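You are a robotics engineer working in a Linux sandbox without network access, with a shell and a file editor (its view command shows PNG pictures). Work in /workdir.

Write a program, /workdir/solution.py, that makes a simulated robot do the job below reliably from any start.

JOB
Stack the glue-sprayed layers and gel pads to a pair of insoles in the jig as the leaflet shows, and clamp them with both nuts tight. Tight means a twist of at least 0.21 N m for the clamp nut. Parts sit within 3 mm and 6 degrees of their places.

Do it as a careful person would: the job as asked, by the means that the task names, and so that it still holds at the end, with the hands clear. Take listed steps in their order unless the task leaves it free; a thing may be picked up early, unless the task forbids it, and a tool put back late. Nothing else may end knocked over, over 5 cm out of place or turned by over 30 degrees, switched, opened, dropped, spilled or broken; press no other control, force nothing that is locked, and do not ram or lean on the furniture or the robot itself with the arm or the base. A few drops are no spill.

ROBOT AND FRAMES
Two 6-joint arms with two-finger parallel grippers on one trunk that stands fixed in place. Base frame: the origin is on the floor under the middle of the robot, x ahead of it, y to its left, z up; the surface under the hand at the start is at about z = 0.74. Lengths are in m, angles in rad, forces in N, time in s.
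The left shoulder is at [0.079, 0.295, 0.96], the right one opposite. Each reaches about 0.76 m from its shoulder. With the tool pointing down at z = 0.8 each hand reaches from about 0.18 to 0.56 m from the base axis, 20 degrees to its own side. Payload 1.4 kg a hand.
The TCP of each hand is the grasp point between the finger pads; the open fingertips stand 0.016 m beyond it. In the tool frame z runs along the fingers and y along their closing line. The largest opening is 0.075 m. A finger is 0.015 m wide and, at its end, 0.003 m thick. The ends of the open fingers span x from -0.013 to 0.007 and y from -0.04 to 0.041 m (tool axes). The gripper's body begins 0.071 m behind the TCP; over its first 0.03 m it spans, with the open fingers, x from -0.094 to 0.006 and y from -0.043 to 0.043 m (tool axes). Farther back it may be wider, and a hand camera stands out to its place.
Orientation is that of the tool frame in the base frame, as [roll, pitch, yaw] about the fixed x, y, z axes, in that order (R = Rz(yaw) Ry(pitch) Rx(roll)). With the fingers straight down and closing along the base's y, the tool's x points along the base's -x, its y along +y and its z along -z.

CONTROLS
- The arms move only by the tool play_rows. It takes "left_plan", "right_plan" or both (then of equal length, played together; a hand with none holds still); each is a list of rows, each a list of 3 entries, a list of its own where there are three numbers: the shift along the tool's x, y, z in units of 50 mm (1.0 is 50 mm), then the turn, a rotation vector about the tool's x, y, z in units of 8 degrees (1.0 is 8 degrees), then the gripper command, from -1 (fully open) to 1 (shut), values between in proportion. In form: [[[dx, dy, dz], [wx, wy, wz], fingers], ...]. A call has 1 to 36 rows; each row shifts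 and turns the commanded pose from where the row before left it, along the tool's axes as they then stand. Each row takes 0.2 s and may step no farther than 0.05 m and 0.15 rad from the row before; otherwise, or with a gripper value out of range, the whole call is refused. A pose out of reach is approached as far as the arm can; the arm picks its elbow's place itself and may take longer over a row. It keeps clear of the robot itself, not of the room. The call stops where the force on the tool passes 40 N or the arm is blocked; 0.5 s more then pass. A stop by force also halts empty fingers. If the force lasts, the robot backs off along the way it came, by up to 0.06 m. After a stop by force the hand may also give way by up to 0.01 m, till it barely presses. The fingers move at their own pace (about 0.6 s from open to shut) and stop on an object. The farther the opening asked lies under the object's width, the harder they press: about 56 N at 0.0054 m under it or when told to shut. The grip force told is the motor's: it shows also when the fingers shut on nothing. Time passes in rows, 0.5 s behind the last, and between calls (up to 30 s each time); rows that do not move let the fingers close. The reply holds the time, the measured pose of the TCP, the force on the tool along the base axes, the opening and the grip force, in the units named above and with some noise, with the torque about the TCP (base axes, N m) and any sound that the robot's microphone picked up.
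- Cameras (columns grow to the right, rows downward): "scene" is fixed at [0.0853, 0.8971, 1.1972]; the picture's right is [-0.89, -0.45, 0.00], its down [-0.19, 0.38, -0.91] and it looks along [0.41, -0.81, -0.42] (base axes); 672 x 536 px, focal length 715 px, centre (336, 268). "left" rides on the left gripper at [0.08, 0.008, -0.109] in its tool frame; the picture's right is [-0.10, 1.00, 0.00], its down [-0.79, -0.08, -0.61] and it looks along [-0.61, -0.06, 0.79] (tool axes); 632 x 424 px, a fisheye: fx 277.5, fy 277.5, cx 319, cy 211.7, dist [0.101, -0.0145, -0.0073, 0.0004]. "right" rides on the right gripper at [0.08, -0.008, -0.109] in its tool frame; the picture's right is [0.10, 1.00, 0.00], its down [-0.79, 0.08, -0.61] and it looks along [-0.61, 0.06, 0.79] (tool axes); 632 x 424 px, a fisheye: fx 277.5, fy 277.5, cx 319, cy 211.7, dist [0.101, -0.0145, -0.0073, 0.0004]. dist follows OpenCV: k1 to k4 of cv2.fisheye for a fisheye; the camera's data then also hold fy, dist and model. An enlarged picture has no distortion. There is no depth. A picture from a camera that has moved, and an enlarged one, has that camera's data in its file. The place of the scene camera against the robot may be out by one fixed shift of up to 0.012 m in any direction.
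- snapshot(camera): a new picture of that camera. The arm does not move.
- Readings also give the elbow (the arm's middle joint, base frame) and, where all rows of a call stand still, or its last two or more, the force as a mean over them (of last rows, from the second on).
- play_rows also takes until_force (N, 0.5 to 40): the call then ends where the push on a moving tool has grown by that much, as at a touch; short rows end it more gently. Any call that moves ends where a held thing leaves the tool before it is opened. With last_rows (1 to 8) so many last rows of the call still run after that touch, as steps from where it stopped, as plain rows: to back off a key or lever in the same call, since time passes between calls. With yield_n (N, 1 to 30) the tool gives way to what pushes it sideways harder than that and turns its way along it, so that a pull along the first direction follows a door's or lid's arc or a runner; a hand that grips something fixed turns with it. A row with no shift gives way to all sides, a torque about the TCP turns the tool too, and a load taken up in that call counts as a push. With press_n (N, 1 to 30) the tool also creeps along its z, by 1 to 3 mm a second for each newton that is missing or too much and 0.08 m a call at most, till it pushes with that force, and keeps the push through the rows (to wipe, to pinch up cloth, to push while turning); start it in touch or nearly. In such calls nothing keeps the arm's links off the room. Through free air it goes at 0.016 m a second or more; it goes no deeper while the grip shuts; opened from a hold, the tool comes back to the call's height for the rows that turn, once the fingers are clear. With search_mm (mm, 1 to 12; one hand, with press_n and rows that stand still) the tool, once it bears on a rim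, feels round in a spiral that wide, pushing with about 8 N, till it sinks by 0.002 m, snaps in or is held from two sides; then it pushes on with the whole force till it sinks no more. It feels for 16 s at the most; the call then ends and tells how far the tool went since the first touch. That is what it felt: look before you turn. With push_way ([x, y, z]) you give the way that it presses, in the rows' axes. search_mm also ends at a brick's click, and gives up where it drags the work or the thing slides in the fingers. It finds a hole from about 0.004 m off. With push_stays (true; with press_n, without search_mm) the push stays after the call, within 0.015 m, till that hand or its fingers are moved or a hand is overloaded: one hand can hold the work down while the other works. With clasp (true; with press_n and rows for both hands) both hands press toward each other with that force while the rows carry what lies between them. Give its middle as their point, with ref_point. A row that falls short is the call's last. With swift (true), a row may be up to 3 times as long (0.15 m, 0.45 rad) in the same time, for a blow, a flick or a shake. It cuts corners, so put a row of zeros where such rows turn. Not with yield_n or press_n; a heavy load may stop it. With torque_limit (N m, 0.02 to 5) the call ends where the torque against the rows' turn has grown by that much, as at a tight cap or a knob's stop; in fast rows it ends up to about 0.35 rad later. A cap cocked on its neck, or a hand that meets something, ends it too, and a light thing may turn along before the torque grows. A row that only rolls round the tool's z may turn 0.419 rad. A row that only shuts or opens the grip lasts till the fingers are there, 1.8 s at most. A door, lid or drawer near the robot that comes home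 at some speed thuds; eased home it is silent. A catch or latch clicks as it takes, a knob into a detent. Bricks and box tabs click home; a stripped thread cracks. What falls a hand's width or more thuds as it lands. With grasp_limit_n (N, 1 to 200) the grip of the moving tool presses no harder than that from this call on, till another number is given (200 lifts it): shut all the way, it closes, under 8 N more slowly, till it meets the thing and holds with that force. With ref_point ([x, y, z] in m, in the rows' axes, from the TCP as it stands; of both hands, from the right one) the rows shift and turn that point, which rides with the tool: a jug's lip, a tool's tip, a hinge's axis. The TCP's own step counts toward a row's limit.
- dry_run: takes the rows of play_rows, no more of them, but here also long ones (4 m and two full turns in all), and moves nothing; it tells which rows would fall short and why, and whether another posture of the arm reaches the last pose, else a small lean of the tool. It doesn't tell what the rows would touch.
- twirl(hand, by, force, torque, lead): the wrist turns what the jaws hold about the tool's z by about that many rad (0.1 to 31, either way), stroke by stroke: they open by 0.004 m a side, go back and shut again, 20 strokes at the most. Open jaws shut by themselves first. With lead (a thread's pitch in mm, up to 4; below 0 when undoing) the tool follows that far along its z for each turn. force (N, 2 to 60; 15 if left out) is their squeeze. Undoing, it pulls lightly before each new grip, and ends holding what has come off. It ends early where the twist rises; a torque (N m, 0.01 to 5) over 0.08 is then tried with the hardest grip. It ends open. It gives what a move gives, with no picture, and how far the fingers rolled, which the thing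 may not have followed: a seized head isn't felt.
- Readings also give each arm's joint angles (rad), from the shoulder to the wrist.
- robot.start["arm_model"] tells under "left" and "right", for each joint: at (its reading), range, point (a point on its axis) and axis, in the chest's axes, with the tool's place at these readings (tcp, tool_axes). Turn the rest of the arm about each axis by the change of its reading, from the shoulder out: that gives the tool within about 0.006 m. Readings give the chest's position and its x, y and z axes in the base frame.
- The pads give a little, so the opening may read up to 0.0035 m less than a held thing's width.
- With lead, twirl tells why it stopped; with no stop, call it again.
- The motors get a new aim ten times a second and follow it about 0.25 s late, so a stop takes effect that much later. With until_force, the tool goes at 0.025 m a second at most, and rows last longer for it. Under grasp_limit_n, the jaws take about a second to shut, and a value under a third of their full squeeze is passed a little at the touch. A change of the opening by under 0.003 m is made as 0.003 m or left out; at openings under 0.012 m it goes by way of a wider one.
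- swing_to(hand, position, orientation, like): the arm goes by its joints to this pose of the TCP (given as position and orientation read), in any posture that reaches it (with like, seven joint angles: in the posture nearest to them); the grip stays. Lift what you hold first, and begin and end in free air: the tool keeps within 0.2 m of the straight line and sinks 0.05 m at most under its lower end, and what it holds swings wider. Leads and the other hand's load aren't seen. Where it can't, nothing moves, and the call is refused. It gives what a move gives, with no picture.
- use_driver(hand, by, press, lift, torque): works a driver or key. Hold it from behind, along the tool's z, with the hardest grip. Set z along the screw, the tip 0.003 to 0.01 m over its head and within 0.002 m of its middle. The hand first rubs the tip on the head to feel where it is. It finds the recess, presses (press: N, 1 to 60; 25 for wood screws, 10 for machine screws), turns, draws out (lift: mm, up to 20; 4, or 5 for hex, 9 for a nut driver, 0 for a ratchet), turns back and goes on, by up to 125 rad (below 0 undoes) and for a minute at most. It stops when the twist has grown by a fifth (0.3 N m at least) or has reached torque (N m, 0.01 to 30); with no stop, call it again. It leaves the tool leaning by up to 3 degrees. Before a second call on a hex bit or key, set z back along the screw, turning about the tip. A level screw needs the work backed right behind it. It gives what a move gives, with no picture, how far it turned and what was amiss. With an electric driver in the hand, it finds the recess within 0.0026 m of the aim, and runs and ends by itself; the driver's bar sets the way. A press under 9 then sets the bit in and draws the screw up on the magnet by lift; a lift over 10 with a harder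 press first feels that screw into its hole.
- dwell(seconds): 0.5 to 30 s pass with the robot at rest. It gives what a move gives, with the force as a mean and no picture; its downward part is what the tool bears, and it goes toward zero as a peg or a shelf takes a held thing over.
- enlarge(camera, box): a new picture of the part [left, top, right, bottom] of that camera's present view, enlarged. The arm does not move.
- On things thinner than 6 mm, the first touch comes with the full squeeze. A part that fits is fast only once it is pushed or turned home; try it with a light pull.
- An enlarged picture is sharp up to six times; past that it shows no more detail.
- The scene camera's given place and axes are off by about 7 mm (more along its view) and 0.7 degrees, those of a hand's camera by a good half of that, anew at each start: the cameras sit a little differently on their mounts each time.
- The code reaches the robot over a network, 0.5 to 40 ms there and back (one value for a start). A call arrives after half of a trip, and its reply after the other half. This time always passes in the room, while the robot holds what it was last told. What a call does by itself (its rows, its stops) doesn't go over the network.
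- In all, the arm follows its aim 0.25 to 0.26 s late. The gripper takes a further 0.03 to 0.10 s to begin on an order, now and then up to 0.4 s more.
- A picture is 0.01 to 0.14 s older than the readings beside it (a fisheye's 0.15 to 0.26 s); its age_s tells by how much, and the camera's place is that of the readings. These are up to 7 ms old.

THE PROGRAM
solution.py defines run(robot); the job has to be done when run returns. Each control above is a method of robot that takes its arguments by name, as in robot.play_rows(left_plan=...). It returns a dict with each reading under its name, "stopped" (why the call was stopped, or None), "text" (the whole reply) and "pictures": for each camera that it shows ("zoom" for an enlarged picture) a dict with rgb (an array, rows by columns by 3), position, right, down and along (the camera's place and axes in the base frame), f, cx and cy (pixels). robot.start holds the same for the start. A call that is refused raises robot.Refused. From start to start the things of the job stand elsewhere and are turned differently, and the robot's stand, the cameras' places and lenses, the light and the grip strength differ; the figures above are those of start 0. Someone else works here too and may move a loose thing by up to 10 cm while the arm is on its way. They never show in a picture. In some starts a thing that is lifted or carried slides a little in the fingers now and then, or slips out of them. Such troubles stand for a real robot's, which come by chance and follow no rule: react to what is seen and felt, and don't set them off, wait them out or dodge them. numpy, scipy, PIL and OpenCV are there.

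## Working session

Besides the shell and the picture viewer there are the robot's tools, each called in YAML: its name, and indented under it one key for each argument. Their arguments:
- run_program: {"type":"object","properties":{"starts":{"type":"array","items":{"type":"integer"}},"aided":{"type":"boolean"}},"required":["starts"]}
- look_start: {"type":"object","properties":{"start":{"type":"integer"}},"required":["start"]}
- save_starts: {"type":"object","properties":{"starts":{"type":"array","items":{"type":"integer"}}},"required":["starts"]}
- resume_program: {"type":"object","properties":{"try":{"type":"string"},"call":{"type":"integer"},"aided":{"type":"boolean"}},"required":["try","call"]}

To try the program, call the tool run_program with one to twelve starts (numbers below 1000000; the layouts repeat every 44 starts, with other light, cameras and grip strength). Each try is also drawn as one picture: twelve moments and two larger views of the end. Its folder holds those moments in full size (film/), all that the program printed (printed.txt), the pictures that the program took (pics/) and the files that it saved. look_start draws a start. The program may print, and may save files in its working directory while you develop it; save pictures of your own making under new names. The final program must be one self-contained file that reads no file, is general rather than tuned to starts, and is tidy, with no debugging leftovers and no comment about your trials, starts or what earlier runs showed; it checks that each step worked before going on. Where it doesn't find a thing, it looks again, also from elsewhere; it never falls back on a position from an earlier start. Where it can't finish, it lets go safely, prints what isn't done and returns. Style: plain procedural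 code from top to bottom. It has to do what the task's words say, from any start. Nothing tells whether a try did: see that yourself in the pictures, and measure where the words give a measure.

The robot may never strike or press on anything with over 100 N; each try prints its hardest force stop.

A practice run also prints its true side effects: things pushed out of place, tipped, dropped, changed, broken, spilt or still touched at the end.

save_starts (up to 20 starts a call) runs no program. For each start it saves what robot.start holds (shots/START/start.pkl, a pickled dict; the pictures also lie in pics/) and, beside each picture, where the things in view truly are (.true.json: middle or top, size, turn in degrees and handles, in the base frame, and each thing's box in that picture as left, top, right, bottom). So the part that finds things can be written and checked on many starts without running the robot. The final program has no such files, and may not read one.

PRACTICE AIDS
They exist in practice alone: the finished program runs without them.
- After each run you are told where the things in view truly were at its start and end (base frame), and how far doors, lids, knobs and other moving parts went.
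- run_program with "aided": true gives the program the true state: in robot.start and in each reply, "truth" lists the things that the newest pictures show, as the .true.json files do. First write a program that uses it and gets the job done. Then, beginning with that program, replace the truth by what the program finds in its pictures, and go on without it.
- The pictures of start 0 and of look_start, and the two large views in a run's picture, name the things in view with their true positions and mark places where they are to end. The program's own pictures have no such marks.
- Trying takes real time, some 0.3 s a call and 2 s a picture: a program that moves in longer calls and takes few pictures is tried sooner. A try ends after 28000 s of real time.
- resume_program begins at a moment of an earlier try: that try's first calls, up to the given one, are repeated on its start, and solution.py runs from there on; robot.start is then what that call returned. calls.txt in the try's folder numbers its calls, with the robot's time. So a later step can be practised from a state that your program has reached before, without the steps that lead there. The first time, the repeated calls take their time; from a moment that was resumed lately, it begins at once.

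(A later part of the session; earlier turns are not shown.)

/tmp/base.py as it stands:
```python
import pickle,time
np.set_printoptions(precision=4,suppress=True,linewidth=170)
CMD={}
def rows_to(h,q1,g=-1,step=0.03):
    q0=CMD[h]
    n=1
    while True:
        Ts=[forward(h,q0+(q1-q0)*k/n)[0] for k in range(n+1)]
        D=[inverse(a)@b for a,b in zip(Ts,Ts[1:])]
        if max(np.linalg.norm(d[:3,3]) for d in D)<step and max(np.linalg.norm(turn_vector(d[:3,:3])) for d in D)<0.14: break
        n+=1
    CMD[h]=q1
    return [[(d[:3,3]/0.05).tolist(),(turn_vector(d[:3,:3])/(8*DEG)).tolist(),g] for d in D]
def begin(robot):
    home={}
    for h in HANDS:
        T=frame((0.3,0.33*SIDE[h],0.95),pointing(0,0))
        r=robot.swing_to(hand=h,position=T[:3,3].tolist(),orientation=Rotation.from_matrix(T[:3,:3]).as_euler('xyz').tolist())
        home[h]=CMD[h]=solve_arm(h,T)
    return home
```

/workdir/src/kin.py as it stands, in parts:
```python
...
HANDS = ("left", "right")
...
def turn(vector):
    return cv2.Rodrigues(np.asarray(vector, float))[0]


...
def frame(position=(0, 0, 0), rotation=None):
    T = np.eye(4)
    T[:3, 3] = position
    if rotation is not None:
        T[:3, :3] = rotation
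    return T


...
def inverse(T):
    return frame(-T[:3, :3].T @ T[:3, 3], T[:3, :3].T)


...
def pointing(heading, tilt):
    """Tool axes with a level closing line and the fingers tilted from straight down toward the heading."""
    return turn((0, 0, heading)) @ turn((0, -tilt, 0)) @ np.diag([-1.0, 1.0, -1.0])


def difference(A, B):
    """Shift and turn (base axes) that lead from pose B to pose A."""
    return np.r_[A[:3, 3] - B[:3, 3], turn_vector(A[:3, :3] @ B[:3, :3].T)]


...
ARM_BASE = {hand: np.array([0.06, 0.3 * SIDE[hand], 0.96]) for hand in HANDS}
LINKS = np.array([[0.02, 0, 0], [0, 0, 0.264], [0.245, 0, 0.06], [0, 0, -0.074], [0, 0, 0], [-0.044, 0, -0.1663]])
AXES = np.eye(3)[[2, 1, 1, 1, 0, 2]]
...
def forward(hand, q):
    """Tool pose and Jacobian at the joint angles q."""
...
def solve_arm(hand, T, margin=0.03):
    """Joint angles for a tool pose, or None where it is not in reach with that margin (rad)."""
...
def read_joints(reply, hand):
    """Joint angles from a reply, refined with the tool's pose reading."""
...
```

```bash
cd /workdir && export OMP_NUM_THREADS=1 OPENBLAS_NUM_THREADS=1 && cat > /tmp/fit.py <<'E'
import sys;sys.path.insert(0,'/workdir')
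from dev import *
from scipy.optimize import least_squares
D=pickle.load(open('/tmp/armdata.pkl','rb'))
def grav(h,q):
    R,p=np.eye(3),ARM_BASE[h];P=[];A=[];C=[]
    for axis,angle,link in zip(AXES,q,LINKS):
        P.append(p);A.append(R@axis);R=R@turn(axis*angle);C.append(p+R@link*(0.5 if len(P)<6 else 0)+(R@[0,0,-0.07] if len(P)==6 else 0));p=p+R@link
    m=[0,1.2,1.0,0.45,0.4,0.7]
    return np.array([sum(A[j]@np.cross(C[k]-P[j],[0,0,-9.81*m[k]]) for k in range(j,6)) for j in range(6)])
def feats(o,kinds):
    q=o['q'];F=[]
    for k in kinds:
        if k=='1':F.append(np.ones(6))
        if k=='q':F.append(q)
        if k=='g':F.append(o['g'])
        if k=='b':F.append(np.tanh((o['qc']-q)/0.003))
        if k=='d':F.append((o['qc']-q)*10)
        if k=='sg':F.append(np.tanh(o['g']/0.02))
        if isinstance(k,(int,float)):F+=[np.sin(k*q),np.cos(k*q)]
    return np.array(F)
def fit(S,kinds,base=True,prior=0.05):
    h=S[0]['h'];F=[feats(o,kinds) for o in S];n=len(F[0]);M0=inverse(forward(h,S[0]['q'])[0])@S[0]['T0']
    def res(x,raw=False):
        r=[]
        for o,f in zip(S,F):
            T=forward(h,o['q']+(f*x[12:].reshape(n,6)).sum(0))[0]
            B=frame(ARM_BASE[h])@frame(x[6:9],turn(x[9:12]))@frame(-ARM_BASE[h])
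            r.append(difference(o['pose']@inverse(M0@frame(x[:3],turn(x[3:6]))),B@T))
        r=np.array(r)
        if raw: return r
        return np.r_[(r*[1,1,1,.2,.2,.2]).ravel()/0.0005,x[:6]/[.004,.004,.004,.01,.01,.01],x[6:12]/(0.005 if base else 1e-6),x[12:]/prior]
    s=least_squares(res,np.zeros(12+6*n),max_nfev=6);return s.x,res(s.x,True)
for o in D:o['g']=grav(o['h'],o['q'])
if __name__=='__main__':
  for st in (4,10):
    for h in HANDS:
        S=[o for o in D if o['st']==st and o['h']==h]
        if h=='left': S=[o for i,o in enumerate(S) if o['tag'][0]!='play' or i%2==0]
        print(st,h,len(S))
        for kinds in (['1'],['1','q'],['1','g'],['1','q','g'],['1',1],['1',1,'g'],['1',2,'g'],['1',1,2],['1',1,2,'g'],['1',1,'g','b'],['1',1,'g','d'],['1',1,'g','sg']):
            x,r=fit(S,kinds);print(str(kinds).ljust(24),np.sqrt((r**2).mean(0))*1000,'cam',x[:6]*1000,'base',np.round(x[6:12]*1000,1))
E
time python /tmp/fit.py
```

```text
4 left 46
['1']                    [0.466 0.874 0.456 1.788 2.382 2.068] cam [-3.322  2.171 -5.802  1.263 -3.504 -0.802] base [ 5.4  5.3 -2.6  5.3 -5.   0.2]
['1', 'q']               [0.451 0.804 0.449 1.397 1.59  1.862] cam [-3.434  0.655 -3.891 -0.693 -3.449 -0.677] base [ 7.1  4.9 -3.1  3.8 -7.7  0.2]
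['1', 'g']               [0.47  0.837 0.453 1.569 1.532 1.888] cam [-3.263  0.571 -3.85  -0.465 -3.707 -0.939] base [ 5.4  5.2 -0.5  4.2 -7.4  0.2]
['1', 'q', 'g']          [0.454 0.796 0.452 1.342 1.571 1.862] cam [-3.393  0.89  -4.142 -0.534 -3.465 -0.687] base [ 7.1  4.9 -3.9  3.9 -7.7  0.2]
['1', 1]                 [0.45  0.718 0.45  1.271 1.539 1.721] cam [-3.447  0.789 -3.932 -0.999 -3.869 -1.05 ] base [ 7.1  4.7 -3.9  4.1 -6.9 -0.2]
['1', 1, 'g']            [0.432 0.715 0.449 1.227 1.499 1.691] cam [-3.418  1.255 -4.494 -1.052 -4.025 -1.201] base [ 6.8  4.8 -5.1  4.1 -6.8 -0.2]
['1', 2, 'g']            [0.428 0.695 0.45  1.295 1.566 1.699] cam [-3.434  1.197 -4.468 -0.977 -4.004 -1.056] base [ 6.8  4.6 -4.7  3.9 -7.6  0.1]
['1', 1, 2]              [0.399 0.632 0.447 1.245 1.517 1.634] cam [-3.433  0.561 -4.053 -1.048 -4.072 -0.561] base [ 7.6  4.6 -4.   4.3 -6.8  0.2]
['1', 1, 2, 'g']         [0.377 0.633 0.441 1.216 1.466 1.629] cam [-3.428  0.988 -4.602 -1.19  -4.142 -0.829] base [ 7.1  4.8 -4.7  4.5 -6.7  0.2]
['1', 1, 'g', 'b']       [0.33  0.401 0.231 0.862 1.069 1.151] cam [-3.508 -0.124 -4.594 -0.922 -3.94  -1.022] base [ 7.2  4.7 -3.5  4.2 -7.2  0. ]
['1', 1, 'g', 'd']       [0.285 0.388 0.178 0.864 0.971 1.135] cam [-3.44  -0.365 -4.349 -0.346 -3.979 -1.049] base [ 7.1  4.7 -2.2  3.9 -7.3 -0. ]
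['1', 1, 'g', 'sg']      [0.418 0.718 0.444 1.221 1.528 1.696] cam [-3.471  1.221 -4.437 -1.061 -4.135 -1.252] base [ 6.9  4.9 -5.   4.1 -6.8 -0.1]
4 right 21
['1']                    [0.458 0.834 0.504 1.702 2.875 2.075] cam [ 6.168  2.519 -2.922  4.181  3.598 -2.885] base [  7.6   0.   -4.7  -1.1 -13.3  -0. ]
['1', 'q']               [0.42  0.734 0.521 1.487 1.453 1.792] cam [ 6.183  1.201 -1.356  2.429  3.362 -3.24 ] base [  8.6   0.5  -5.7  -0.2 -16.   -0. ]
['1', 'g']               [0.419 0.763 0.502 1.603 1.404 1.691] cam [ 6.134  1.141 -1.358  2.434  3.362 -3.197] base [  7.6   0.2  -4.3  -0.5 -15.8  -0. ]
['1', 'q', 'g']          [0.398 0.713 0.502 1.295 1.479 1.783] cam [ 6.116  1.564 -1.794  2.557  3.3   -3.235] base [  8.6   0.4  -6.3  -0.3 -16.   -0. ]
['1', 1]                 [0.423 0.708 0.485 1.391 1.408 1.734] cam [ 6.146  1.245 -1.316  2.477  3.622 -3.038] base [  8.8   0.6  -5.5  -0.3 -15.9   0.1]
['1', 1, 'g']            [0.346 0.698 0.433 1.036 1.296 1.668] cam [ 6.087  2.039 -2.43   2.231  3.937 -2.721] base [  8.3   0.5  -8.   -0.4 -15.5   0.1]
['1', 2, 'g']            [0.35  0.662 0.434 1.253 1.351 1.63 ] cam [ 6.081  1.934 -2.324  2.331  3.843 -2.839] base [  8.3   0.6  -7.6  -0.3 -16.2  -0. ]
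['1', 1, 2]              [0.377 0.6   0.486 1.357 1.444 1.603] cam [ 6.009  0.903 -1.216  2.583  3.755 -3.287] base [  9.    0.8  -5.2  -0.4 -15.8  -0.1]
['1', 1, 2, 'g']         [0.281 0.587 0.435 1.088 1.239 1.625] cam [ 5.959  1.785 -2.455  2.278  3.941 -2.799] base [  8.    0.5  -7.6  -0.6 -15.3  -0.1]
['1', 1, 'g', 'b']       [0.249 0.345 0.126 0.771 0.68  1.02 ] cam [ 5.927 -0.896 -0.653  1.705  3.281 -3.318] base [  7.9   1.   -3.   -1.7 -12.9  -0. ]
['1', 1, 'g', 'd']       [0.312 0.457 0.128 0.722 0.693 1.166] cam [ 5.777 -0.75  -0.584  1.634  3.181 -3.244] base [  8.2   1.2  -3.3  -1.8 -13.4   0. ]
['1', 1, 'g', 'sg']      [0.337 0.688 0.43  1.079 1.424 1.678] cam [ 6.111  2.05  -2.398  2.196  4.073 -2.634] base [  8.4   0.5  -8.   -0.5 -14.9   0.1]
10 left 46
['1']                    [0.418 0.881 0.303 1.744 1.747 2.474] cam [ 1.768  4.735 -8.36   2.789 -0.961 -3.879] base [ -6.5   2.8  -2.1   4.  -17.2   0. ]
['1', 'q']               [0.393 0.768 0.302 1.368 1.474 2.078] cam [ 1.617  3.606 -6.929  0.557 -0.725 -3.45 ] base [ -4.7   2.4  -2.8   2.5 -20.4   0.1]
['1', 'g']               [0.404 0.809 0.294 1.64  1.387 2.198] cam [ 1.778  3.541 -6.85   0.829 -0.951 -3.75 ] base [ -6.5   2.8  -0.2   3.  -20.    0. ]
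['1', 'q', 'g']          [0.393 0.756 0.299 1.341 1.433 2.094] cam [ 1.63   4.053 -7.334  0.816 -0.724 -3.415] base [ -4.4   2.4  -4.7   2.6 -20.3   0.1]
['1', 1]                 [0.379 0.692 0.292 1.276 1.394 1.889] cam [ 1.578  3.801 -6.993  0.229 -1.274 -3.853] base [ -4.7   2.2  -3.7   2.8 -19.7  -0.3]
['1', 1, 'g']            [0.367 0.682 0.295 1.224 1.399 1.886] cam [ 1.608  4.363 -7.615  0.366 -1.325 -3.897] base [ -4.7   2.3  -5.5   2.8 -19.6  -0.3]
['1', 2, 'g']            [0.348 0.66  0.298 1.324 1.475 1.848] cam [ 1.592  4.426 -7.68   0.412 -1.339 -3.82 ] base [ -5.    2.2  -5.3   2.5 -20.4  -0. ]
['1', 1, 2]              [0.305 0.614 0.291 1.301 1.349 1.787] cam [ 1.615  3.612 -7.145 -0.004 -1.397 -3.527] base [ -4.5   2.1  -3.6   3.1 -19.6   0.1]
['1', 1, 2, 'g']         [0.282 0.606 0.292 1.251 1.346 1.79 ] cam [ 1.638  4.23  -7.854  0.087 -1.394 -3.634] base [ -4.7   2.2  -5.4   3.1 -19.5   0.1]
['1', 1, 'g', 'b']       [0.216 0.347 0.161 0.873 0.943 1.09 ] cam [ 1.465  2.723 -7.299  0.902 -1.265 -3.542] base [ -4.6   2.4  -2.7   2.9 -20.2  -0. ]
['1', 1, 'g', 'd']       [0.203 0.38  0.128 0.797 0.965 1.036] cam [ 1.608  2.831 -7.478  0.99  -1.493 -3.716] base [ -4.7   2.3  -2.9   2.5 -20.4  -0.1]
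['1', 1, 'g', 'sg']      [0.358 0.683 0.293 1.23  1.431 1.888] cam [ 1.585  4.365 -7.608  0.369 -1.373 -3.929] base [ -4.7   2.3  -5.6   2.8 -19.6  -0.3]
10 right 21
['1']                    [0.533 0.805 0.561 2.214 2.696 2.093] cam [-1.814  3.674  1.132 -2.222 -5.427 -2.543] base [  6.4   1.1  -3.6   2.2 -13.5   0.1]
['1', 'q']               [0.471 0.696 0.569 1.924 1.715 1.536] cam [-1.787  2.417  2.604 -3.859 -5.751 -2.986] base [  7.6   1.6  -4.2   3.3 -16.5   0.1]
['1', 'g']               [0.485 0.71  0.555 2.042 1.679 1.581] cam [-1.843  2.54   2.429 -3.844 -5.712 -2.926] base [  6.6   1.3  -3.6   2.9 -16.3   0.1]
['1', 'q', 'g']          [0.453 0.665 0.566 1.794 1.814 1.542] cam [-1.846  2.828  2.06  -3.779 -5.836 -3.002] base [  7.7   1.6  -5.4   3.  -16.4   0.1]
['1', 1]                 [0.47  0.683 0.538 1.853 1.708 1.442] cam [-1.809  2.469  2.649 -3.799 -5.458 -2.745] base [  7.6   1.8  -4.1   3.3 -16.5   0.2]
['1', 1, 'g']            [0.397 0.651 0.464 1.54  1.612 1.448] cam [-1.856  3.467  1.2   -4.171 -5.132 -2.388] base [  7.4   1.6  -7.7   3.  -15.8   0.1]
['1', 2, 'g']            [0.402 0.634 0.467 1.692 1.598 1.482] cam [-1.862  3.374  1.3   -4.082 -5.167 -2.469] base [  7.1   1.7  -7.1   3.1 -16.3   0.1]
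['1', 1, 2]              [0.434 0.61  0.544 1.834 1.665 1.438] cam [-1.903  2.197  2.732 -3.68  -5.414 -2.775] base [  7.5   1.8  -3.7   3.1 -16.   -0. ]
['1', 1, 2, 'g']         [0.329 0.576 0.468 1.594 1.389 1.438] cam [-1.957  3.316  1.095 -4.161 -5.168 -2.173] base [  6.6   1.5  -7.1   2.8 -15.2  -0. ]
['1', 1, 'g', 'b']       [0.262 0.232 0.138 0.801 1.016 1.079] cam [-2.009  0.331  3.202 -5.423 -5.817 -3.059] base [  7.    2.   -2.3   0.9 -11.6   0.2]
['1', 1, 'g', 'd']       [0.302 0.388 0.081 0.836 0.885 1.242] cam [-1.948  0.563  2.655 -5.376 -5.739 -3.039] base [  7.3   2.1  -3.4   1.8 -13.1   0.2]
['1', 1, 'g', 'sg']      [0.392 0.646 0.459 1.558 1.681 1.456] cam [-1.837  3.474  1.216 -4.172 -5.015 -2.315] base [  7.4   1.6  -7.7   3.  -15.4   0.1]
real	1m33.921s
user	1m33.419s
sys	0m0.133s
```

```bash
cd /workdir && export OMP_NUM_THREADS=1 OPENBLAS_NUM_THREADS=1 && cat > /tmp/fit2.py <<'E'
import sys;sys.path.insert(0,'/tmp')
from fit import *
for st in (4,10):
    for h in HANDS:
        S=[o for o in D if o['st']==st and o['h']==h]
        for kinds in (['1','g','b','d'],):
            x,r=fit(S,kinds);print(st,h,str(kinds).ljust(24),np.sqrt((r**2).mean(0))*1000,'cam',x[:6]*1000,'base',np.round(x[6:12]*1000,1))
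            print(np.round(x[12:].reshape(-1,6)*1000,1))
        if h=='left' and st==4:
            x,r=fit(S,['1','g'])
            for o,e in zip(S,r):
                J=forward(h,o['q'])[1]
                print(str(o['tag']).ljust(20),np.round((o['qc']-o['q'])*1000),np.round(np.linalg.solve(J,e)*1000,1),np.round(e*1000,1))
E
time python /tmp/fit2.py
```

```text
4 left ['1', 'g', 'b', 'd']     [0.293 0.376 0.197 0.946 1.113 1.154] cam [-3.489 -0.558 -4.238 -0.259 -3.797 -0.89 ] base [ 6.4  4.9 -1.3  4.1 -8.2  0.2]
[[ 17.3  10.8  -4.   27.8 -56.9  22.9]
 [  0.    0.4   0.5   7.5  28.   -0. ]
 [ -3.1  -0.3  -0.3   0.2   1.8   0.7]
 [ -4.7  -4.5  -0.3 -12.4 -33.9 -16.6]]
('play', 0, 1)       [  3.  20. -16.   1.   2.  10.] [-3.4 -1.9 -0.2  1.2 -0.3  0.1] [-0.  -1.4  0.8 -0.3 -0.9 -3.3]
('play', 0, 0.5)     [ -4.  19. -13.  -0.   2.   6.] [ 2.4 -1.1 -0.8  1.3 -0.6 -0.6] [ 0.1  0.9  0.6 -0.6 -0.6  1.7]
('play', 0, 0)       [ -2.  18. -10.  -0.   2.   6.] [ 1.4 -1.2 -1.   1.5 -0.8 -0. ] [ 0.1  0.4  0.7 -0.8 -0.7  1.4]
('play', 0, -0.5)    [-5. 17. -9. -1.  3.  5.] [ 1.8 -2.  -0.   0.9  0.2 -0.7] [ 0.   0.8  0.8  0.1 -1.2  1.1]
('play', 0, -1)      [-3. 16. -7. -1.  3.  5.] [ 2.  -1.  -0.9  2.   0.5 -0.1] [-0.   0.9  0.6  0.5  0.   1.9]
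('play', 0, -0.5)    [ 6. 17. -7. -1.  3.  5.] [-4.  -0.1 -1.3  1.9  0.  -0.6] [-0.2 -1.5  0.4  0.1  0.4 -4.5]
('play', 0, 0)       [ 3. 16. -8.  0.  2.  6.] [-4.2 -1.8 -0.1  1.6 -0.4  0.5] [-0.3 -1.7  0.8 -0.4 -0.2 -3.6]
('play', 0, 0.5)     [ 3. 17. -9.  1.  2.  7.] [-3.9 -0.9 -1.2  2.5 -0.5  0.5] [-0.2 -1.6  0.7 -0.5  0.4 -3.4]
('play', 1, 1)       [-6.  9. -9. -1.  4.  6.] [ 1.2 -1.9  0.  -1.2  1.1  0.8] [ 0.5  0.6  0.6  1.  -3.1  2. ]
('play', 1, 0.5)     [ -5. -23.  -7.  -2.   2.   5.] [ 1.6  0.3  1.4 -2.3 -0.8 -0.2] [ 0.1  0.5 -0.5 -0.8 -0.6  1.5]
('play', 1, 0)       [ -5. -23.  -5.  -1.   2.   5.] [ 1.6  0.8  0.9 -0.4 -0.7 -0.8] [-0.2  0.6 -0.5 -0.6  1.3  0.8]
('play', 1, -0.5)    [ -5. -30.  -4.  -3.   2.   5.] [ 1.7  1.2  0.7 -1.3 -0.6 -0.7] [-0.   0.6 -0.7 -0.6  0.7  1. ]
('play', 1, -1)      [ -5. -25.  -3.  -1.   2.   5.] [ 1.4 -0.2  3.9 -1.8  0.5 -0.1] [-0.6  0.7 -0.8  0.6  1.8  1.3]
('play', 1, -0.5)    [-4.  8. -4.  1.  2.  5.] [ 1.7 -1.7  2.4  0.3  0.5  0. ] [-0.6  0.8  0.1  0.5  1.   1.8]
('play', 1, 0)       [-3. 23. -4.  1.  1.  5.] [ 2.1 -2.2  0.9  1.6 -0.6 -0.4] [-0.4  0.8  0.7 -0.6  0.3  1.7]
('play', 1, 0.5)     [-4. 20. -4. -1.  2.  5.] [ 1.5 -3.   1.1 -0.4 -0.1 -0.5] [ 0.1  0.6  0.9 -0.2 -2.4  1. ]
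('play', 2, 1)       [ -3. -15.   4.  -1.   2.   5.] [ 1.4 -0.1  0.2 -1.7 -1.  -0.6] [ 0.4  0.4 -0.1 -1.1 -1.5  0.9]
('play', 2, 0.5)     [ -3. -14. -10.  -1.   2.   6.] [ 1.6 -0.1  0.8 -1.9 -0.2  0.3] [ 0.3  0.5 -0.2 -0.2 -1.3  1.9]
('play', 2, 0)       [ -2. -11.  -7.   2.   1.   6.] [ 1.6  0.6  0.8 -0.6 -1.   0.2] [-0.1  0.5 -0.4 -1.   0.8  1.9]
('play', 2, -0.5)    [ -2. -11. -16.   3.   2.   5.] [ 1.8  1.4 -0.4  0.5 -0.5 -0.1] [-0.1  0.7 -0.4 -0.5  1.5  1.8]
('play', 2, -1)      [ -3. -10.  -3.   4.   1.   6.] [ 1.  -1.4  3.4 -1.9  0.4  0.3] [-0.3  0.5 -0.2  0.4  0.   1.4]
('play', 2, -0.5)    [ -2. -11.  16.   3.   2.   6.] [ 1.3 -1.7  2.9 -1.9  0.5  0.1] [-0.2  0.6 -0.   0.5 -0.8  1.4]
('play', 2, 0)       [ -2. -11.  10.  -1.   2.   5.] [ 1.5  0.5 -0.5 -0.4  0.  -0.1] [ 0.2  0.6 -0.1 -0.  -0.4  1.4]
('play', 2, 0.5)     [ -2. -12.   1.  -3.   2.   5.] [ 1.3  0.8 -0.3 -1.3 -0.4 -0.1] [ 0.3  0.4 -0.3 -0.4 -0.8  1.2]
('play', 3, 1)       [ -1. -12. -12.  10.   2.   5.] [ 1.4  0.3 -0.5 -2.3 -0.9 -0.9] [ 0.7  0.4 -0.2 -1.1 -2.5  0.7]
('play', 3, 0.5)     [ -1. -11.  -8. -14.   2.   5.] [ 1.2  0.3 -0.4  0.5 -1.2 -0.6] [-0.   0.3 -0.  -1.2  0.5  0.7]
('play', 3, 0)       [ -1. -11.  -4. -18.   1.   5.] [ 1.   0.3 -0.2  2.3 -0.9 -0.2] [-0.5  0.3  0.1 -0.8  2.4  0.9]
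('play', 3, -0.5)    [ -2. -12.   2. -23.   1.   5.] [ 0.7  0.4 -0.6  3.3 -0.6  0.3] [-0.7  0.2  0.1 -0.5  3.1  1. ]
('play', 3, -1)      [ -1. -11.   2. -19.   0.   5.] [ 0.9 -0.2  1.3  2.  -0.8  0.3] [-0.8  0.3 -0.2 -0.7  3.2  1.2]
('play', 3, -0.5)    [ -2. -11.   2.   4.   2.   5.] [ 0.6 -0.1  1.  -1.   0.5  0.1] [-0.   0.3 -0.2  0.5 -0.1  0.7]
('play', 3, 0)       [ -2. -10.   2.   8.   2.   5.] [ 0.5  1.2 -0.8 -1.8 -0.   0.1] [ 0.6  0.1 -0.4 -0.1 -1.4  0.6]
('play', 3, 0.5)     [ -3. -10.   2.   9.   2.   7.] [-0.8  0.4 -0.5 -2.5  0.3  1.1] [ 0.7 -0.3 -0.2  0.3 -2.5  0.3]
('play', 4, 1)       [ -2. -11.   3. -21.  12.   5.] [ 0.8 -0.4  0.1  1.1 -1.4 -0.8] [-0.2  0.1  0.2 -1.3  0.9  0.1]
('play', 4, 0.5)     [ -1. -10.   3.  -6. -13.   5.] [ 1.4  0.5 -0.8  2.6  2.3 -1.1] [-0.4  1.   0.1  2.4  2.3  0.3]
('play', 4, 0)       [ -0. -10.   4.  -7. -15.   5.] [ 1.5  0.8 -1.1  1.3  2.   0.3] [-0.1  0.9 -0.   2.   1.   1.8]
('play', 4, -0.5)    [ -2. -10.   3.  -6. -10.   5.] [-0.3  0.7 -1.2  2.   0.9  0.2] [-0.2  0.   0.1  0.9  1.4 -0.1]
('play', 4, -1)      [ -0.  -9.   3.  -6. -19.   5.] [ 1.   0.7 -1.2  1.4  0.5  0.6] [-0.   0.4  0.   0.6  0.9  1.6]
('play', 4, -0.5)    [-0. -9.  4. -6.  7.  5.] [ 0.9  1.1 -1.5  1.8 -2.9  0.6] [-0.1 -0.2 -0.  -2.8  1.6  1.5]
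('play', 4, 0)       [ -2. -10.   5.  -6.  13.   5.] [-0.7 -0.1 -0.2  1.4 -2.5  0.4] [-0.3 -0.7  0.1 -2.5  1.2 -0.2]
('play', 4, 0.5)     [ -2. -10.   5.  -6.  12.   5.] [-0.4  0.1  0.   1.9 -2.4 -0.4] [-0.5 -0.5  0.1 -2.4  2.1 -0.8]
('play', 5, 1)       [ -2.  -9.   5.  -6. -10.  11.] [-0.4  0.4 -0.   1.   0.9 -1.4] [-0.3  0.1 -0.1  0.9  1.3 -1.8]
('play', 5, 0.5)     [ -2.  -9.   5.  -8. -11. -13.] [-0.4  0.9 -1.2  0.6  0.9  0.7] [ 0.1 -0.  -0.1  0.9  0.2  0.3]
('play', 5, 0)       [ -2.  -9.   5.  -7. -10. -12.] [-0.6  0.4 -0.8  0.9  1.7  1.6] [-0.  -0.   0.   1.8  0.4  1.1]
('play', 5, -0.5)    [ -1.  -9.   6.  -7. -11.  -9.] [-0.3  0.5 -0.7  0.7  1.6  0.7] [-0.   0.1 -0.   1.6  0.5  0.4]
('play', 5, -1)      [ -1.  -9.   6.  -7. -10.  -9.] [ 0.3  1.2 -2.3  1.5  2.2  2.9] [0.2 0.3 0.1 2.3 0.3 3.2]
('play', 5, -0.5)    [ -0. -10.   7.  -8. -11.  13.] [ 0.8 -0.   0.2 -0.2  1.3 -1. ] [ 0.   0.6 -0.   1.3 -0.1 -0.3]
('play', 5, 0)       [ -1. -10.   7.  -7. -10.  12.] [-0.  -0.5  0.6  0.1  1.5 -0.4] [-0.1  0.3  0.1  1.5  0.1 -0.4]
('play', 5, 0.5)     [ -1. -10.   7.  -6. -10.  13.] [-0.4 -0.7 -0.2  1.   1.5 -0.6] [-0.1  0.1  0.3  1.5  0.1 -1.1]
('tour',)            [ -1.  24. -12.   7.  13.   9.] [-1.7 -0.9  2.9 -0.4  0.6 -1. ] [-0.9 -0.2 -0.3  1.6  0.9 -2.6]
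('tour',)            [  3.  21.  -7.   6. -14.  -9.] [-1.1 -5.7  9.1 -6.5  1.3  0.6] [-0.  -0.4  0.5 -0.5 -3.3 -0.3]
('tour',)            [  1. -37.  22.  -4.  14.  -6.] [ 0.8 -0.8  4.1 -4.4 -2.3 -2.8] [ 0.2 -0.1 -0.8 -2.6  0.  -1.9]
('tour',)            [ -7. -32.  14. -11.   9.  14.] [ 3.2  1.8 -1.3  1.5 -0.9 -2.6] [ 0.7  1.1 -0.4  0.4  2.1  0.6]
('tour',)            [ -1. -22.  20. -19.  14.  -3.] [-2.6  2.2 -2.6  2.7  0.1  0.4] [-0.8 -1.  -0.3  1.2  1.9 -2.2]
('tour',)            [  3.  22. -13. -15.  12. -12.] [-2.5  2.6 -5.1  3.6  0.6 -0.3] [-0.3 -1.2  0.1  1.1  0.6 -2.5]
('tour',)            [  4.  23. -13.  13. -16.  -9.] [-2.4  1.2 -1.8  1.   0.7  0.2] [-0.4 -1.2 -0.2  0.7  0.2 -1.9]
('tour',)            [  0. -26.   5.  16.  11.   6.] [-2.3 -1.3  4.5 -6.2 -2.2 -0.6] [ 0.4 -1.3 -0.7 -2.1 -3.1 -2.9]
('tour',)            [ -6.  23. -15.   9.   7.   8.] [ -0.5   6.6 -15.7   6.6   0.6   2.9] [ 1.8 -0.3  0.9  0.5 -2.6  2.4]
('tour',)            [  6. -33.  11. -11.   4. -12.] [-1.8  2.3 -1.2  0.5 -0.9  0.8] [ 0.  -1.  -0.8 -0.9  1.6 -1. ]
('tour',)            [  4. -25.  13.  -9.   4.  10.] [-5.6 -0.   1.6 -1.2 -0.4  0.8] [ 0.2 -2.1 -0.4 -0.5  0.3 -4.8]
('tour',)            [ -4.  19. -11. -21.  -6.  11.] [ 0.7  0.3 -0.9  0.4  2.5  0.2] [ 0.1  0.8  0.1  2.2 -0.1  1.9]
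('tour',)            [-6. 18. -1.  7. -6. 13.] [ 1.3  1.2 -1.1 -1.3  2.7  0.1] [ 0.5  1.1 -0.2  2.4 -1.1  2.7]
('tour',)            [  3. -30.  19. -19. -11.  -7.] [-6.9 -0.2  2.8 -2.4  2.4  5. ] [ 0.2 -2.4 -0.5  1.1  0.9 -1.6]
('tour',)            [ -4. -24. -11.  10.   9.  10.] [ 2.  -0.4  3.3 -6.8 -2.7 -2. ] [ 0.6  0.1 -0.8 -3.7 -3.   0.1]
('tour',)            [ -3.   7.  11. -10.   9.  10.] [ 1.3 -3.4  1.2 -0.6 -1.3 -0.5] [ 0.3  0.1  0.8 -2.1 -2.3  0.8]
('tour',)            [ -5. -15. -12.   8.   7.  11.] [ 4.  -0.5  2.9 -5.  -2.7 -2.7] [ 0.9  0.5 -0.6 -3.7 -0.6  1.4]
('finger', -1)       [  0.  21. -15. -10.  13.  -7.] [-1.7  1.9 -3.5  2.7  1.5  0.8] [-0.2 -0.6 -0.   1.5  0.2 -0.5]
('finger', -0.5)     [  0.  20. -11. -10.  12.  -9.] [-1.6  2.  -3.6  2.1  0.7 -0.9] [-0.1 -0.7 -0.   1.2  0.1 -2.2]
('finger', 0)        [  1.  20. -11.  -9.   8.  -8.] [-0.3  2.6 -4.3  2.6  1.8 -0.6] [ 0.3  0.  -0.2  2.2 -0.1 -0.2]
('finger', 0.5)      [ -1.  19.  -6. -10.   8.  -8.] [-2.   1.7 -3.5  2.   2.3 -0.4] [-0.1 -0.7  0.1  2.1 -1.  -1.6]
('finger', 1)        [-0. 18. -6. -9.  8. -5.] [-1.7  1.8 -3.5  1.6  2.  -1.1] [ 0.1 -0.6  0.1  1.9 -1.2 -2. ]
4 right ['1', 'g', 'b', 'd']     [0.242 0.347 0.149 0.793 0.839 1.025] cam [ 6.028 -1.077 -0.427  1.031  3.343 -3.387] base [  8.3   1.   -3.3  -1.7 -13.4  -0.1]
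[[ -5.2  -2.7  11.6  26.5   9.1   2.4]
 [  0.    0.9  -0.6  11.   23.8  -0. ]
 [ -3.6  -1.5   1.   -0.4   0.2   0. ]
 [  7.6  -0.   -6.   -4.  -20.7  -9.9]]
10 left ['1', 'g', 'b', 'd']     [0.216 0.346 0.129 0.737 0.815 0.953] cam [ 1.403  2.54  -7.117  0.978 -1.114 -3.363] base [ -4.9   2.5  -1.8   2.6 -21.    0. ]
[[  4.3  13.3   3.7 -21.5 -20.3  19.8]
 [ -0.    0.5  -0.1   4.9  25.9  -0. ]
 [ -2.7  -0.1   0.2  -1.    0.2   0.8]
 [ -4.   -4.8  -6.8  -2.1 -18.7 -18.4]]
10 right ['1', 'g', 'b', 'd']     [0.299 0.293 0.154 0.784 0.941 1.078] cam [-1.89   0.173  3.581 -5.712 -5.82  -3.142] base [  7.2   1.9  -2.2   0.9 -12.6   0.1]
[[  6.4  -2.7  13.8  22.5 -25.2   9.7]
 [  0.    1.   -1.    9.2  13.5   0. ]
 [ -4.2  -0.6   0.8  -1.1  -1.7  -0.2]
 [ 21.7  -6.3  -8.2  -1.4 -10.1  -9. ]]
real	0m12.727s
user	0m12.666s
sys	0m0.048s
```

```bash
cd /workdir && sed -n '/^def run/,$p' runs/006_start4/solution.py; python - <<'E'
import pickle,numpy as np
np.set_printoptions(precision=1,suppress=True,linewidth=200)
log,pics=pickle.load(open('runs/006_start4/log.pkl','rb'))
print(len(log),log[0])
E
```

```text
def run(robot):
    log=[];pics=[]
    def go(h,q,g=-1):
        r=robot.play_rows(**{h+'_plan':rows_to(h,q,g)})
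        log.append((h,q,read_joints(r,h),r))
        return r
    home={}
    for h in HANDS:
        T=frame((0.3,0.33*SIDE[h],0.95),pointing(0,0))
        r=robot.swing_to(hand=h,position=T[:3,3].tolist(),orientation=Rotation.from_matrix(T[:3,:3]).as_euler('xyz').tolist())
        home[h]=CMD[h]=solve_arm(h,T)
        print(r['text'][-300:],CMD[h]-read_joints(r,h))
    h='left'
    q0=solve_arm(h,frame((0.45,0.15,0.86),pointing(0,0.2)))
    go(h,q0)
    for s in list(range(1,11))+list(range(9,-11,-1))+list(range(-9,1)):
        go(h,q0+0.003*s*np.array([1,1,-1,1,1,1]))
    for h in HANDS:
      s=SIDE[h]
      for P,hd,tl in [((0.43,0.0,0.89),0,0),((0.49,0.04,0.86),-60,0),((0.5,0.12,0.88),-90,0),((0.36,0.0,0.85),0,0),((0.45,0.045,0.82),0,15),((0.52,0.045,0.82),0,25),((0.48,0.3,0.88),0,0),((0.54,0.22,0.86),80,0),((0.53,0.36,0.86),-80,0),((0.4,0.36,0.86),0,0),((0.54,0.3,0.81),0,25),((0.35,0.19,0.86),0,0),((0.3,0.1,0.95),0,0)]:
        P=(P[0],0.01+s*P[1],P[2])
        q=solve_arm(h,frame(P,pointing(s*hd*DEG,tl*DEG)))
        if q is None: print('no',h,P); continue
        r=go(h,q)
        print(h,P,(q-log[-1][2])*1000,r['stopped'])
        a=robot.snapshot(camera=h)['pictures'][h]
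        b=robot.enlarge(camera=h,box=[176,10,456,290])['pictures']['zoom']
        pics.append((h,log[-1][2],a,b,q))
      go(h,home[h])
    pickle.dump((log,pics),open('log.pkl','wb'))
65 ('left', array([-0.4,  0.6, -0.1, -0.7,  0.1,  0.4]), array([-0.4,  0.6, -0.1, -0.7,  0.1,  0.3]), {'stopped': None, 'text': "clock: 4.8\nleft_position: [0.4407, 0.1518, 0.8618]\nleft_orientation: [-3.14, 0.178, 3.123]\nleft_force: [-5.3, 2.9, -1.1]\nleft_moment: [0.0, 0.06, -0.05]\nleft_gripper_width: 0.075\nleft_grip_force: 0.1\nleft_joint angles: [0.36, 0.592, 0.0, 1.511, 0.867, 1.628, 0.335]\nleft_elbow: [0.2168, 0.241, 1.1791]\nright_position: [0.3014, -0.3302, 0.9494]\nright_orientation: [-3.14, -0.011, 3.131]\nright_force: [3.6, -1.1, 1.3]\nright_moment: [0.01, 0.07, 0.0]\nright_gripper_width: 0.075\nright_grip_force: 0.0\nright_joint angles: [-0.105, 0.073, 0.0, 1.873, 1.204, 1.574, -0.094]\nright_elbow: [0.099, -0.3039, 1.223]\nleft joints allow a turn about the tool's z of: [2.443, -1.745]\nchest position: [-0.0001, -0.0, 0.9601]\nchest axes: [[1.0, 0.0, 0.0], [0.0, 1.0, 0.0], [0.0, 0.0, 1.0]]", 'clock': 4.8, 'left_position': [0.4407, 0.1518, 0.8618], 'left_orientation': [-3.14, 0.178, 3.123], 'left_force': [-5.3, 2.9, -1.1], 'left_moment': [0.0, 0.06, -0.05], 'left_gripper_width': 0.075, 'left_grip_force': 0.1, 'left_joint angles': [0.36, 0.592, 0.0, 1.511, 0.867, 1.628, 0.335], 'left_elbow': [0.2168, 0.241, 1.1791], 'right_position': [0.3014, -0.3302, 0.9494], 'right_orientation': [-3.14, -0.011, 3.131], 'right_force': [3.6, -1.1, 1.3], 'right_moment': [0.01, 0.07, 0.0], 'right_gripper_width': 0.075, 'right_grip_force': 0.0, 'right_joint angles': [-0.105, 0.073, 0.0, 1.873, 1.204, 1.574, -0.094], 'right_elbow': [0.099, -0.3039, 1.223], "left joints allow a turn about the tool's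 z of": [2.443, -1.745], 'chest position': [-0.0001, -0.0, 0.9601], 'chest axes': [[1.0, 0.0, 0.0], [0.0, 1.0, 0.0], [0.0, 0.0, 1.0]], 'pictures': {}})
```

```bash
cd /workdir && python - <<'E'
import pickle,numpy as np
np.set_printoptions(precision=1,suppress=True,linewidth=200)
log,pics=pickle.load(open('runs/006_start4/log.pkl','rb'))
q0=log[0][1]
for h,qc,q,r in log[:41]:
    print('%.1f %5.0f'%(r['clock'],(qc-q0)[0]*1000),(q-q0)*1000*[1,1,-1,1,1,1],r['left_force'],r['left_moment'])
E
```

```text
4.8     0 [ -0.6 -19.5 -24.5  13.2 -12.3 -16.8] [-5.3, 2.9, -1.1] [0.0, 0.06, -0.05]
5.5     3 [  0.3 -19.8 -18.4  12.   -8.2  -9. ] [-5.7, 3.0, -0.6] [-0.05, 0.06, -0.06]
6.2     6 [  2.5 -16.7 -15.   11.4  -5.3  -3.2] [-5.3, 1.5, -1.3] [-0.05, 0.05, -0.05]
7.0     9 [  3.4 -17.4 -15.6   9.1  -3.6  -3.3] [-6.4, 2.2, -1.4] [-0.02, 0.03, -0.05]
7.7    12 [  4.4 -10.5  -8.6   9.4  -3.2   3.2] [-6.3, 1.7, 0.1] [-0.07, 0.02, -0.08]
8.5    15 [ 7.8 -8.1 -8.6  9.3  3.9  6.1] [-5.2, 2.4, -0.6] [0.01, 0.02, -0.06]
9.2    18 [11.4 -8.1 -8.7  9.4  5.   7.3] [-5.2, 2.2, 0.0] [-0.06, 0.0, 0.0]
9.9    21 [14.5  4.3  9.3 12.1 10.5 11.6] [-6.1, 2.5, -0.1] [-0.06, -0.05, -0.04]
10.6    24 [15.1  5.3  9.2 12.8 10.3 11.4] [-5.7, 1.4, -0.4] [-0.07, -0.01, -0.03]
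11.3    27 [18.   4.9  9.5 12.4 17.1 15.9] [-3.2, 0.5, -0.4] [-0.08, 0.02, -0.06]
12.0    30 [25.8  8.  10.7 16.2 17.2 18.2] [-6.7, 1.8, -0.6] [-0.05, -0.04, -0.05]
12.8    27 [25.3  8.4 12.3 17.7 17.7 21.4] [-5.7, 2.1, -0.4] [-0.04, 0.0, -0.04]
13.6    24 [24.1  8.2 12.4 17.5 17.  20.9] [-4.2, 1.6, -0.5] [-0.05, -0.05, -0.05]
14.3    21 [20.4  8.3 12.8 17.7 16.6 20.3] [-4.2, 1.7, 0.5] [-0.08, 0.02, -0.01]
15.0    18 [20.6  8.4 12.8 17.7 15.6 20.2] [-2.4, 1.0, 0.5] [0.02, -0.04, 0.0]
15.7    15 [19.7  8.2 13.3 17.4 14.6 19.7] [-0.9, -0.7, -0.2] [-0.01, 0.02, 0.0]
16.4    12 [16.7  8.4 14.1 18.  15.2 19.1] [0.8, 0.7, 1.0] [0.06, 0.02, 0.0]
17.1     9 [13.6  8.1 13.3 17.2 14.9 19.7] [1.3, -0.7, 1.2] [0.06, 0.04, 0.02]
17.8     6 [13.1  8.  13.2 17.1 14.  16.5] [1.9, -0.3, 0.2] [0.07, 0.04, 0.05]
18.6     3 [10.2  8.7 13.9 16.3 13.8 12.9] [2.6, -0.8, 0.6] [0.06, -0.01, 0.04]
19.4     0 [ 3.3  7.8  7.9  9.4 13.8 11.3] [3.7, -1.5, 0.2] [0.06, 0.0, 0.09]
20.1    -3 [3.  7.3 5.7 6.9 9.3 9.4] [3.9, -1.3, 0.2] [0.08, 0.06, 0.01]
20.8    -6 [-0.6  7.7  5.5  7.2  8.5  4.3] [2.6, -0.4, -0.5] [0.06, 0.01, 0.05]
21.5    -9 [-2.1  7.8  5.7  7.   2.  -0. ] [4.4, -1.5, 0.5] [0.03, 0.04, 0.04]
22.2   -12 [-4.7  7.6 -6.8 -1.6 -2.4 -5. ] [5.0, -1.6, -0.4] [0.04, 0.02, 0.06]
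22.9   -15 [-7.7  7.7 -6.6 -4.8 -2.2 -4.7] [4.2, -1.0, -0.5] [0.04, 0.02, 0.07]
23.6   -18 [-11.7   6.9 -10.2 -10.1  -4.   -6.7] [5.6, -1.2, -1.0] [0.02, 0.06, 0.07]
24.3   -21 [-14.5   6.8 -10.4 -11.4  -6.2 -10.4] [4.4, -1.3, -1.7] [0.04, -0.01, 0.1]
25.0   -24 [-17.9   6.5  -9.8 -11.6  -8.7 -15.1] [6.5, -1.3, -0.6] [0.08, 0.01, 0.06]
25.8   -27 [-21.2   1.  -14.3 -13.4  -9.4 -17. ] [6.6, -1.6, -0.3] [0.09, -0.01, 0.06]
26.5   -30 [-22.4  -2.5 -16.9 -17.2 -19.2 -24.5] [6.2, -2.1, -0.3] [0.02, 0.06, 0.08]
27.2   -27 [-22.1  -2.6 -17.4 -18.5 -20.8 -25.6] [2.8, -1.5, -0.4] [0.01, -0.01, 0.0]
27.9   -24 [-21.2  -2.6 -17.4 -18.5 -20.4 -24.2] [3.5, -1.8, -0.4] [0.04, -0.01, -0.02]
28.6   -21 [-18.7  -3.1 -18.7 -19.1 -20.7 -25.3] [3.3, 0.0, -1.0] [0.04, -0.01, -0.01]
29.3   -18 [-19.5  -3.1 -18.7 -19.  -19.3 -24. ] [2.2, -1.5, -0.6] [0.0, 0.02, -0.02]
30.0   -15 [-17.1  -3.  -18.6 -18.9 -19.2 -24.1] [0.3, -0.9, -2.2] [-0.03, -0.06, -0.02]
30.7   -12 [-16.2  -2.9 -18.5 -18.9 -19.  -23.6] [-2.7, -0.8, -1.4] [-0.03, 0.0, -0.05]
31.4    -9 [-16.   -2.7 -17.8 -17.8 -17.  -18.7] [-2.2, 0.3, -0.8] [-0.05, -0.01, -0.06]
32.2    -6 [-13.3  -2.4 -17.5 -16.9 -15.9 -16.6] [-1.2, -0.1, -0.9] [-0.06, 0.0, -0.03]
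32.9    -3 [ -8.4  -2.9 -18.6 -17.4 -15.5 -13.1] [-0.6, -0.6, -1.8] [-0.06, 0.02, -0.05]
33.6     0 [ -4.8  -2.7 -18.8 -13.5 -14.2 -10.2] [-3.1, 1.0, -0.1] [-0.04, -0.05, -0.05]
```

```bash
cd /workdir && cat > /tmp/t.py <<'E'
import os
BAND=np.array([7,25,17,12,13,11])*1e-3
BIAS=np.array([0,-3,-4,-3,0,0])*1e-3
def run(robot):
    print(os.getcwd(),os.path.exists('/workdir/dev.py'),os.path.exists('/tmp/t.py'),os.cpu_count())
    log=[];rng=np.random.default_rng(0)
    home=begin(robot);h='left'
    def play(qs,tag,goal):
        rows=[]
        for q in qs: rows+=rows_to(h,q,-1,0.049)
        r=robot.play_rows(left_plan=rows);q=read_joints(r,h)
        log.append((tag,goal,qs,q,r['clock'],r['stopped']));return q
    q0=solve_arm(h,frame((0.48,0.12,0.88),pointing(0,0.3)))
    play([q0],'go',q0)
    for amp,n in ((0.05,1),(0.05,3),(0.05,8)):
      for t in range(2):
        goal=q0+rng.normal(size=6)*0.02;d=np.array([1,1,-1,-1,1,1.])*[1,1,1,1,1,1] if t else rng.choice([-1,1],6)
        c=goal+d*BAND+BIAS
        for i in range(6):
            a=goal-d*(BAND+amp*0.4)
            q=play([a,a]+[a+(c-a)*(k+1)/n for k in range(n)],('rep',n),goal)
            if i<3:c=c+(goal-q)*0.8
    for hold,n,top in ((1,10,1.8),(2,8,1.5),(1,20,1.6)):
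      for t in range(2):
        goal=q0+rng.normal(size=6)*0.02;c=goal+BIAS;d=np.array([1,1,-1,1,1,1.])
        for i in range(5):
            q=play([c+d*BAND*(-1)**k*(top-(top-0.5)*k/n) for k in range(n) for _ in range(hold)]+[c],('dither',hold,n),goal)
            if i<2:c=c+(goal-q)*0.8
    for hold in (1,2):
      for t in range(3):
        goal=q0+rng.normal(size=6)*0.02;q=play([goal+BIAS],('pulse',hold),goal);k=np.ones(6)*0.8
        for i in range(8):
            e=goal-q;act=np.abs(e)>0.001
            q1=play([goal+BIAS+act*np.sign(e)*BAND*k]*hold+[goal+BIAS],('pulse',hold),goal)
            k=k+act*np.where((q1-q)/e<0.4,0.15,np.where((q1-q)/e>1.3,-0.15,0));q=q1
    pickle.dump(log,open('log.pkl','wb'))
E
cat src/kin.py /tmp/base.py /tmp/t.py > solution.py
```

```text
(no output)
```

run_program:
  starts: [4]
  aided: true

```text
start 4: the program ran to its end; ended at 237 s after 123 calls; force stops 0; side effects: none; picture: runs/008_start4/film.png
truly, at the start (base frame, m): lay-up jig middle [0.545, 0.01, 0.772], turned -90.0 degrees; left-foot fibre board middle [0.59, 0.214, 0.758], turned -88.0 degrees; left-foot cut-out foam layer middle [0.587, 0.314, 0.759], turned -88.0 degrees; left-foot top cover middle [0.584, 0.414, 0.758], turned -88.0 degrees; left-foot press block middle [0.426, 0.253, 0.756], turned 2.0 degrees; heel gel pad middle [0.455, 0.428, 0.758], turned -88.0 degrees; arch gel pad middle [0.386, 0.436, 0.758], turned -88.0 degrees; ball gel pad middle [0.383, 0.386, 0.758], turned -88.0 degrees; toe gel pad middle [0.453, 0.381, 0.758], turned -88.0 degrees; right-foot fibre board middle [0.568, -0.206, 0.758], turned -94.0 degrees; right-foot cut-out foam layer middle [0.562, -0.305, 0.759], turned -94.0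 degrees; right-foot top cover middle [0.556, -0.405, 0.758], turned -94.0 degrees; right-foot press block middle [0.403, -0.24, 0.756], turned 176.0 degrees; heel gel pad middle [0.426, -0.416, 0.758], turned -94.0 degrees; arch gel pad middle [0.358, -0.422, 0.758], turned -94.0 degrees; ball gel pad middle [0.356, -0.372, 0.758], turned -94.0 degrees
truly, at the end (base frame, m): lay-up jig middle [0.545, 0.01, 0.772], turned -90.0 degrees; left-foot fibre board middle [0.59, 0.214, 0.758], turned -88.0 degrees; left-foot cut-out foam layer middle [0.587, 0.314, 0.759], turned -88.0 degrees; left-foot top cover middle [0.584, 0.414, 0.758], turned -88.0 degrees; left-foot press block middle [0.426, 0.253, 0.756], turned 2.0 degrees; heel gel pad middle [0.455, 0.428, 0.758], turned -88.0 degrees; arch gel pad middle [0.386, 0.436, 0.758], turned -88.0 degrees; ball gel pad middle [0.383, 0.386, 0.758], turned -88.0 degrees; toe gel pad middle [0.453, 0.381, 0.758], turned -88.0 degrees; right-foot fibre board middle [0.568, -0.206, 0.758], turned -94.0 degrees; right-foot cut-out foam layer middle [0.562, -0.305, 0.759], turned -94.0 degrees; right-foot top cover middle [0.556, -0.405, 0.758], turned -94.0 degrees; right-foot press block middle [0.403, -0.24, 0.756], turned 176.0 degrees; heel gel pad middle [0.426, -0.416, 0.758], turned -94.0 degrees; arch gel pad middle [0.358, -0.422, 0.758], turned -94.0 degrees; ball gel pad middle [0.356, -0.372, 0.758], turned -94.0 degrees
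/workdir/runs/008_start4 True True 2
```

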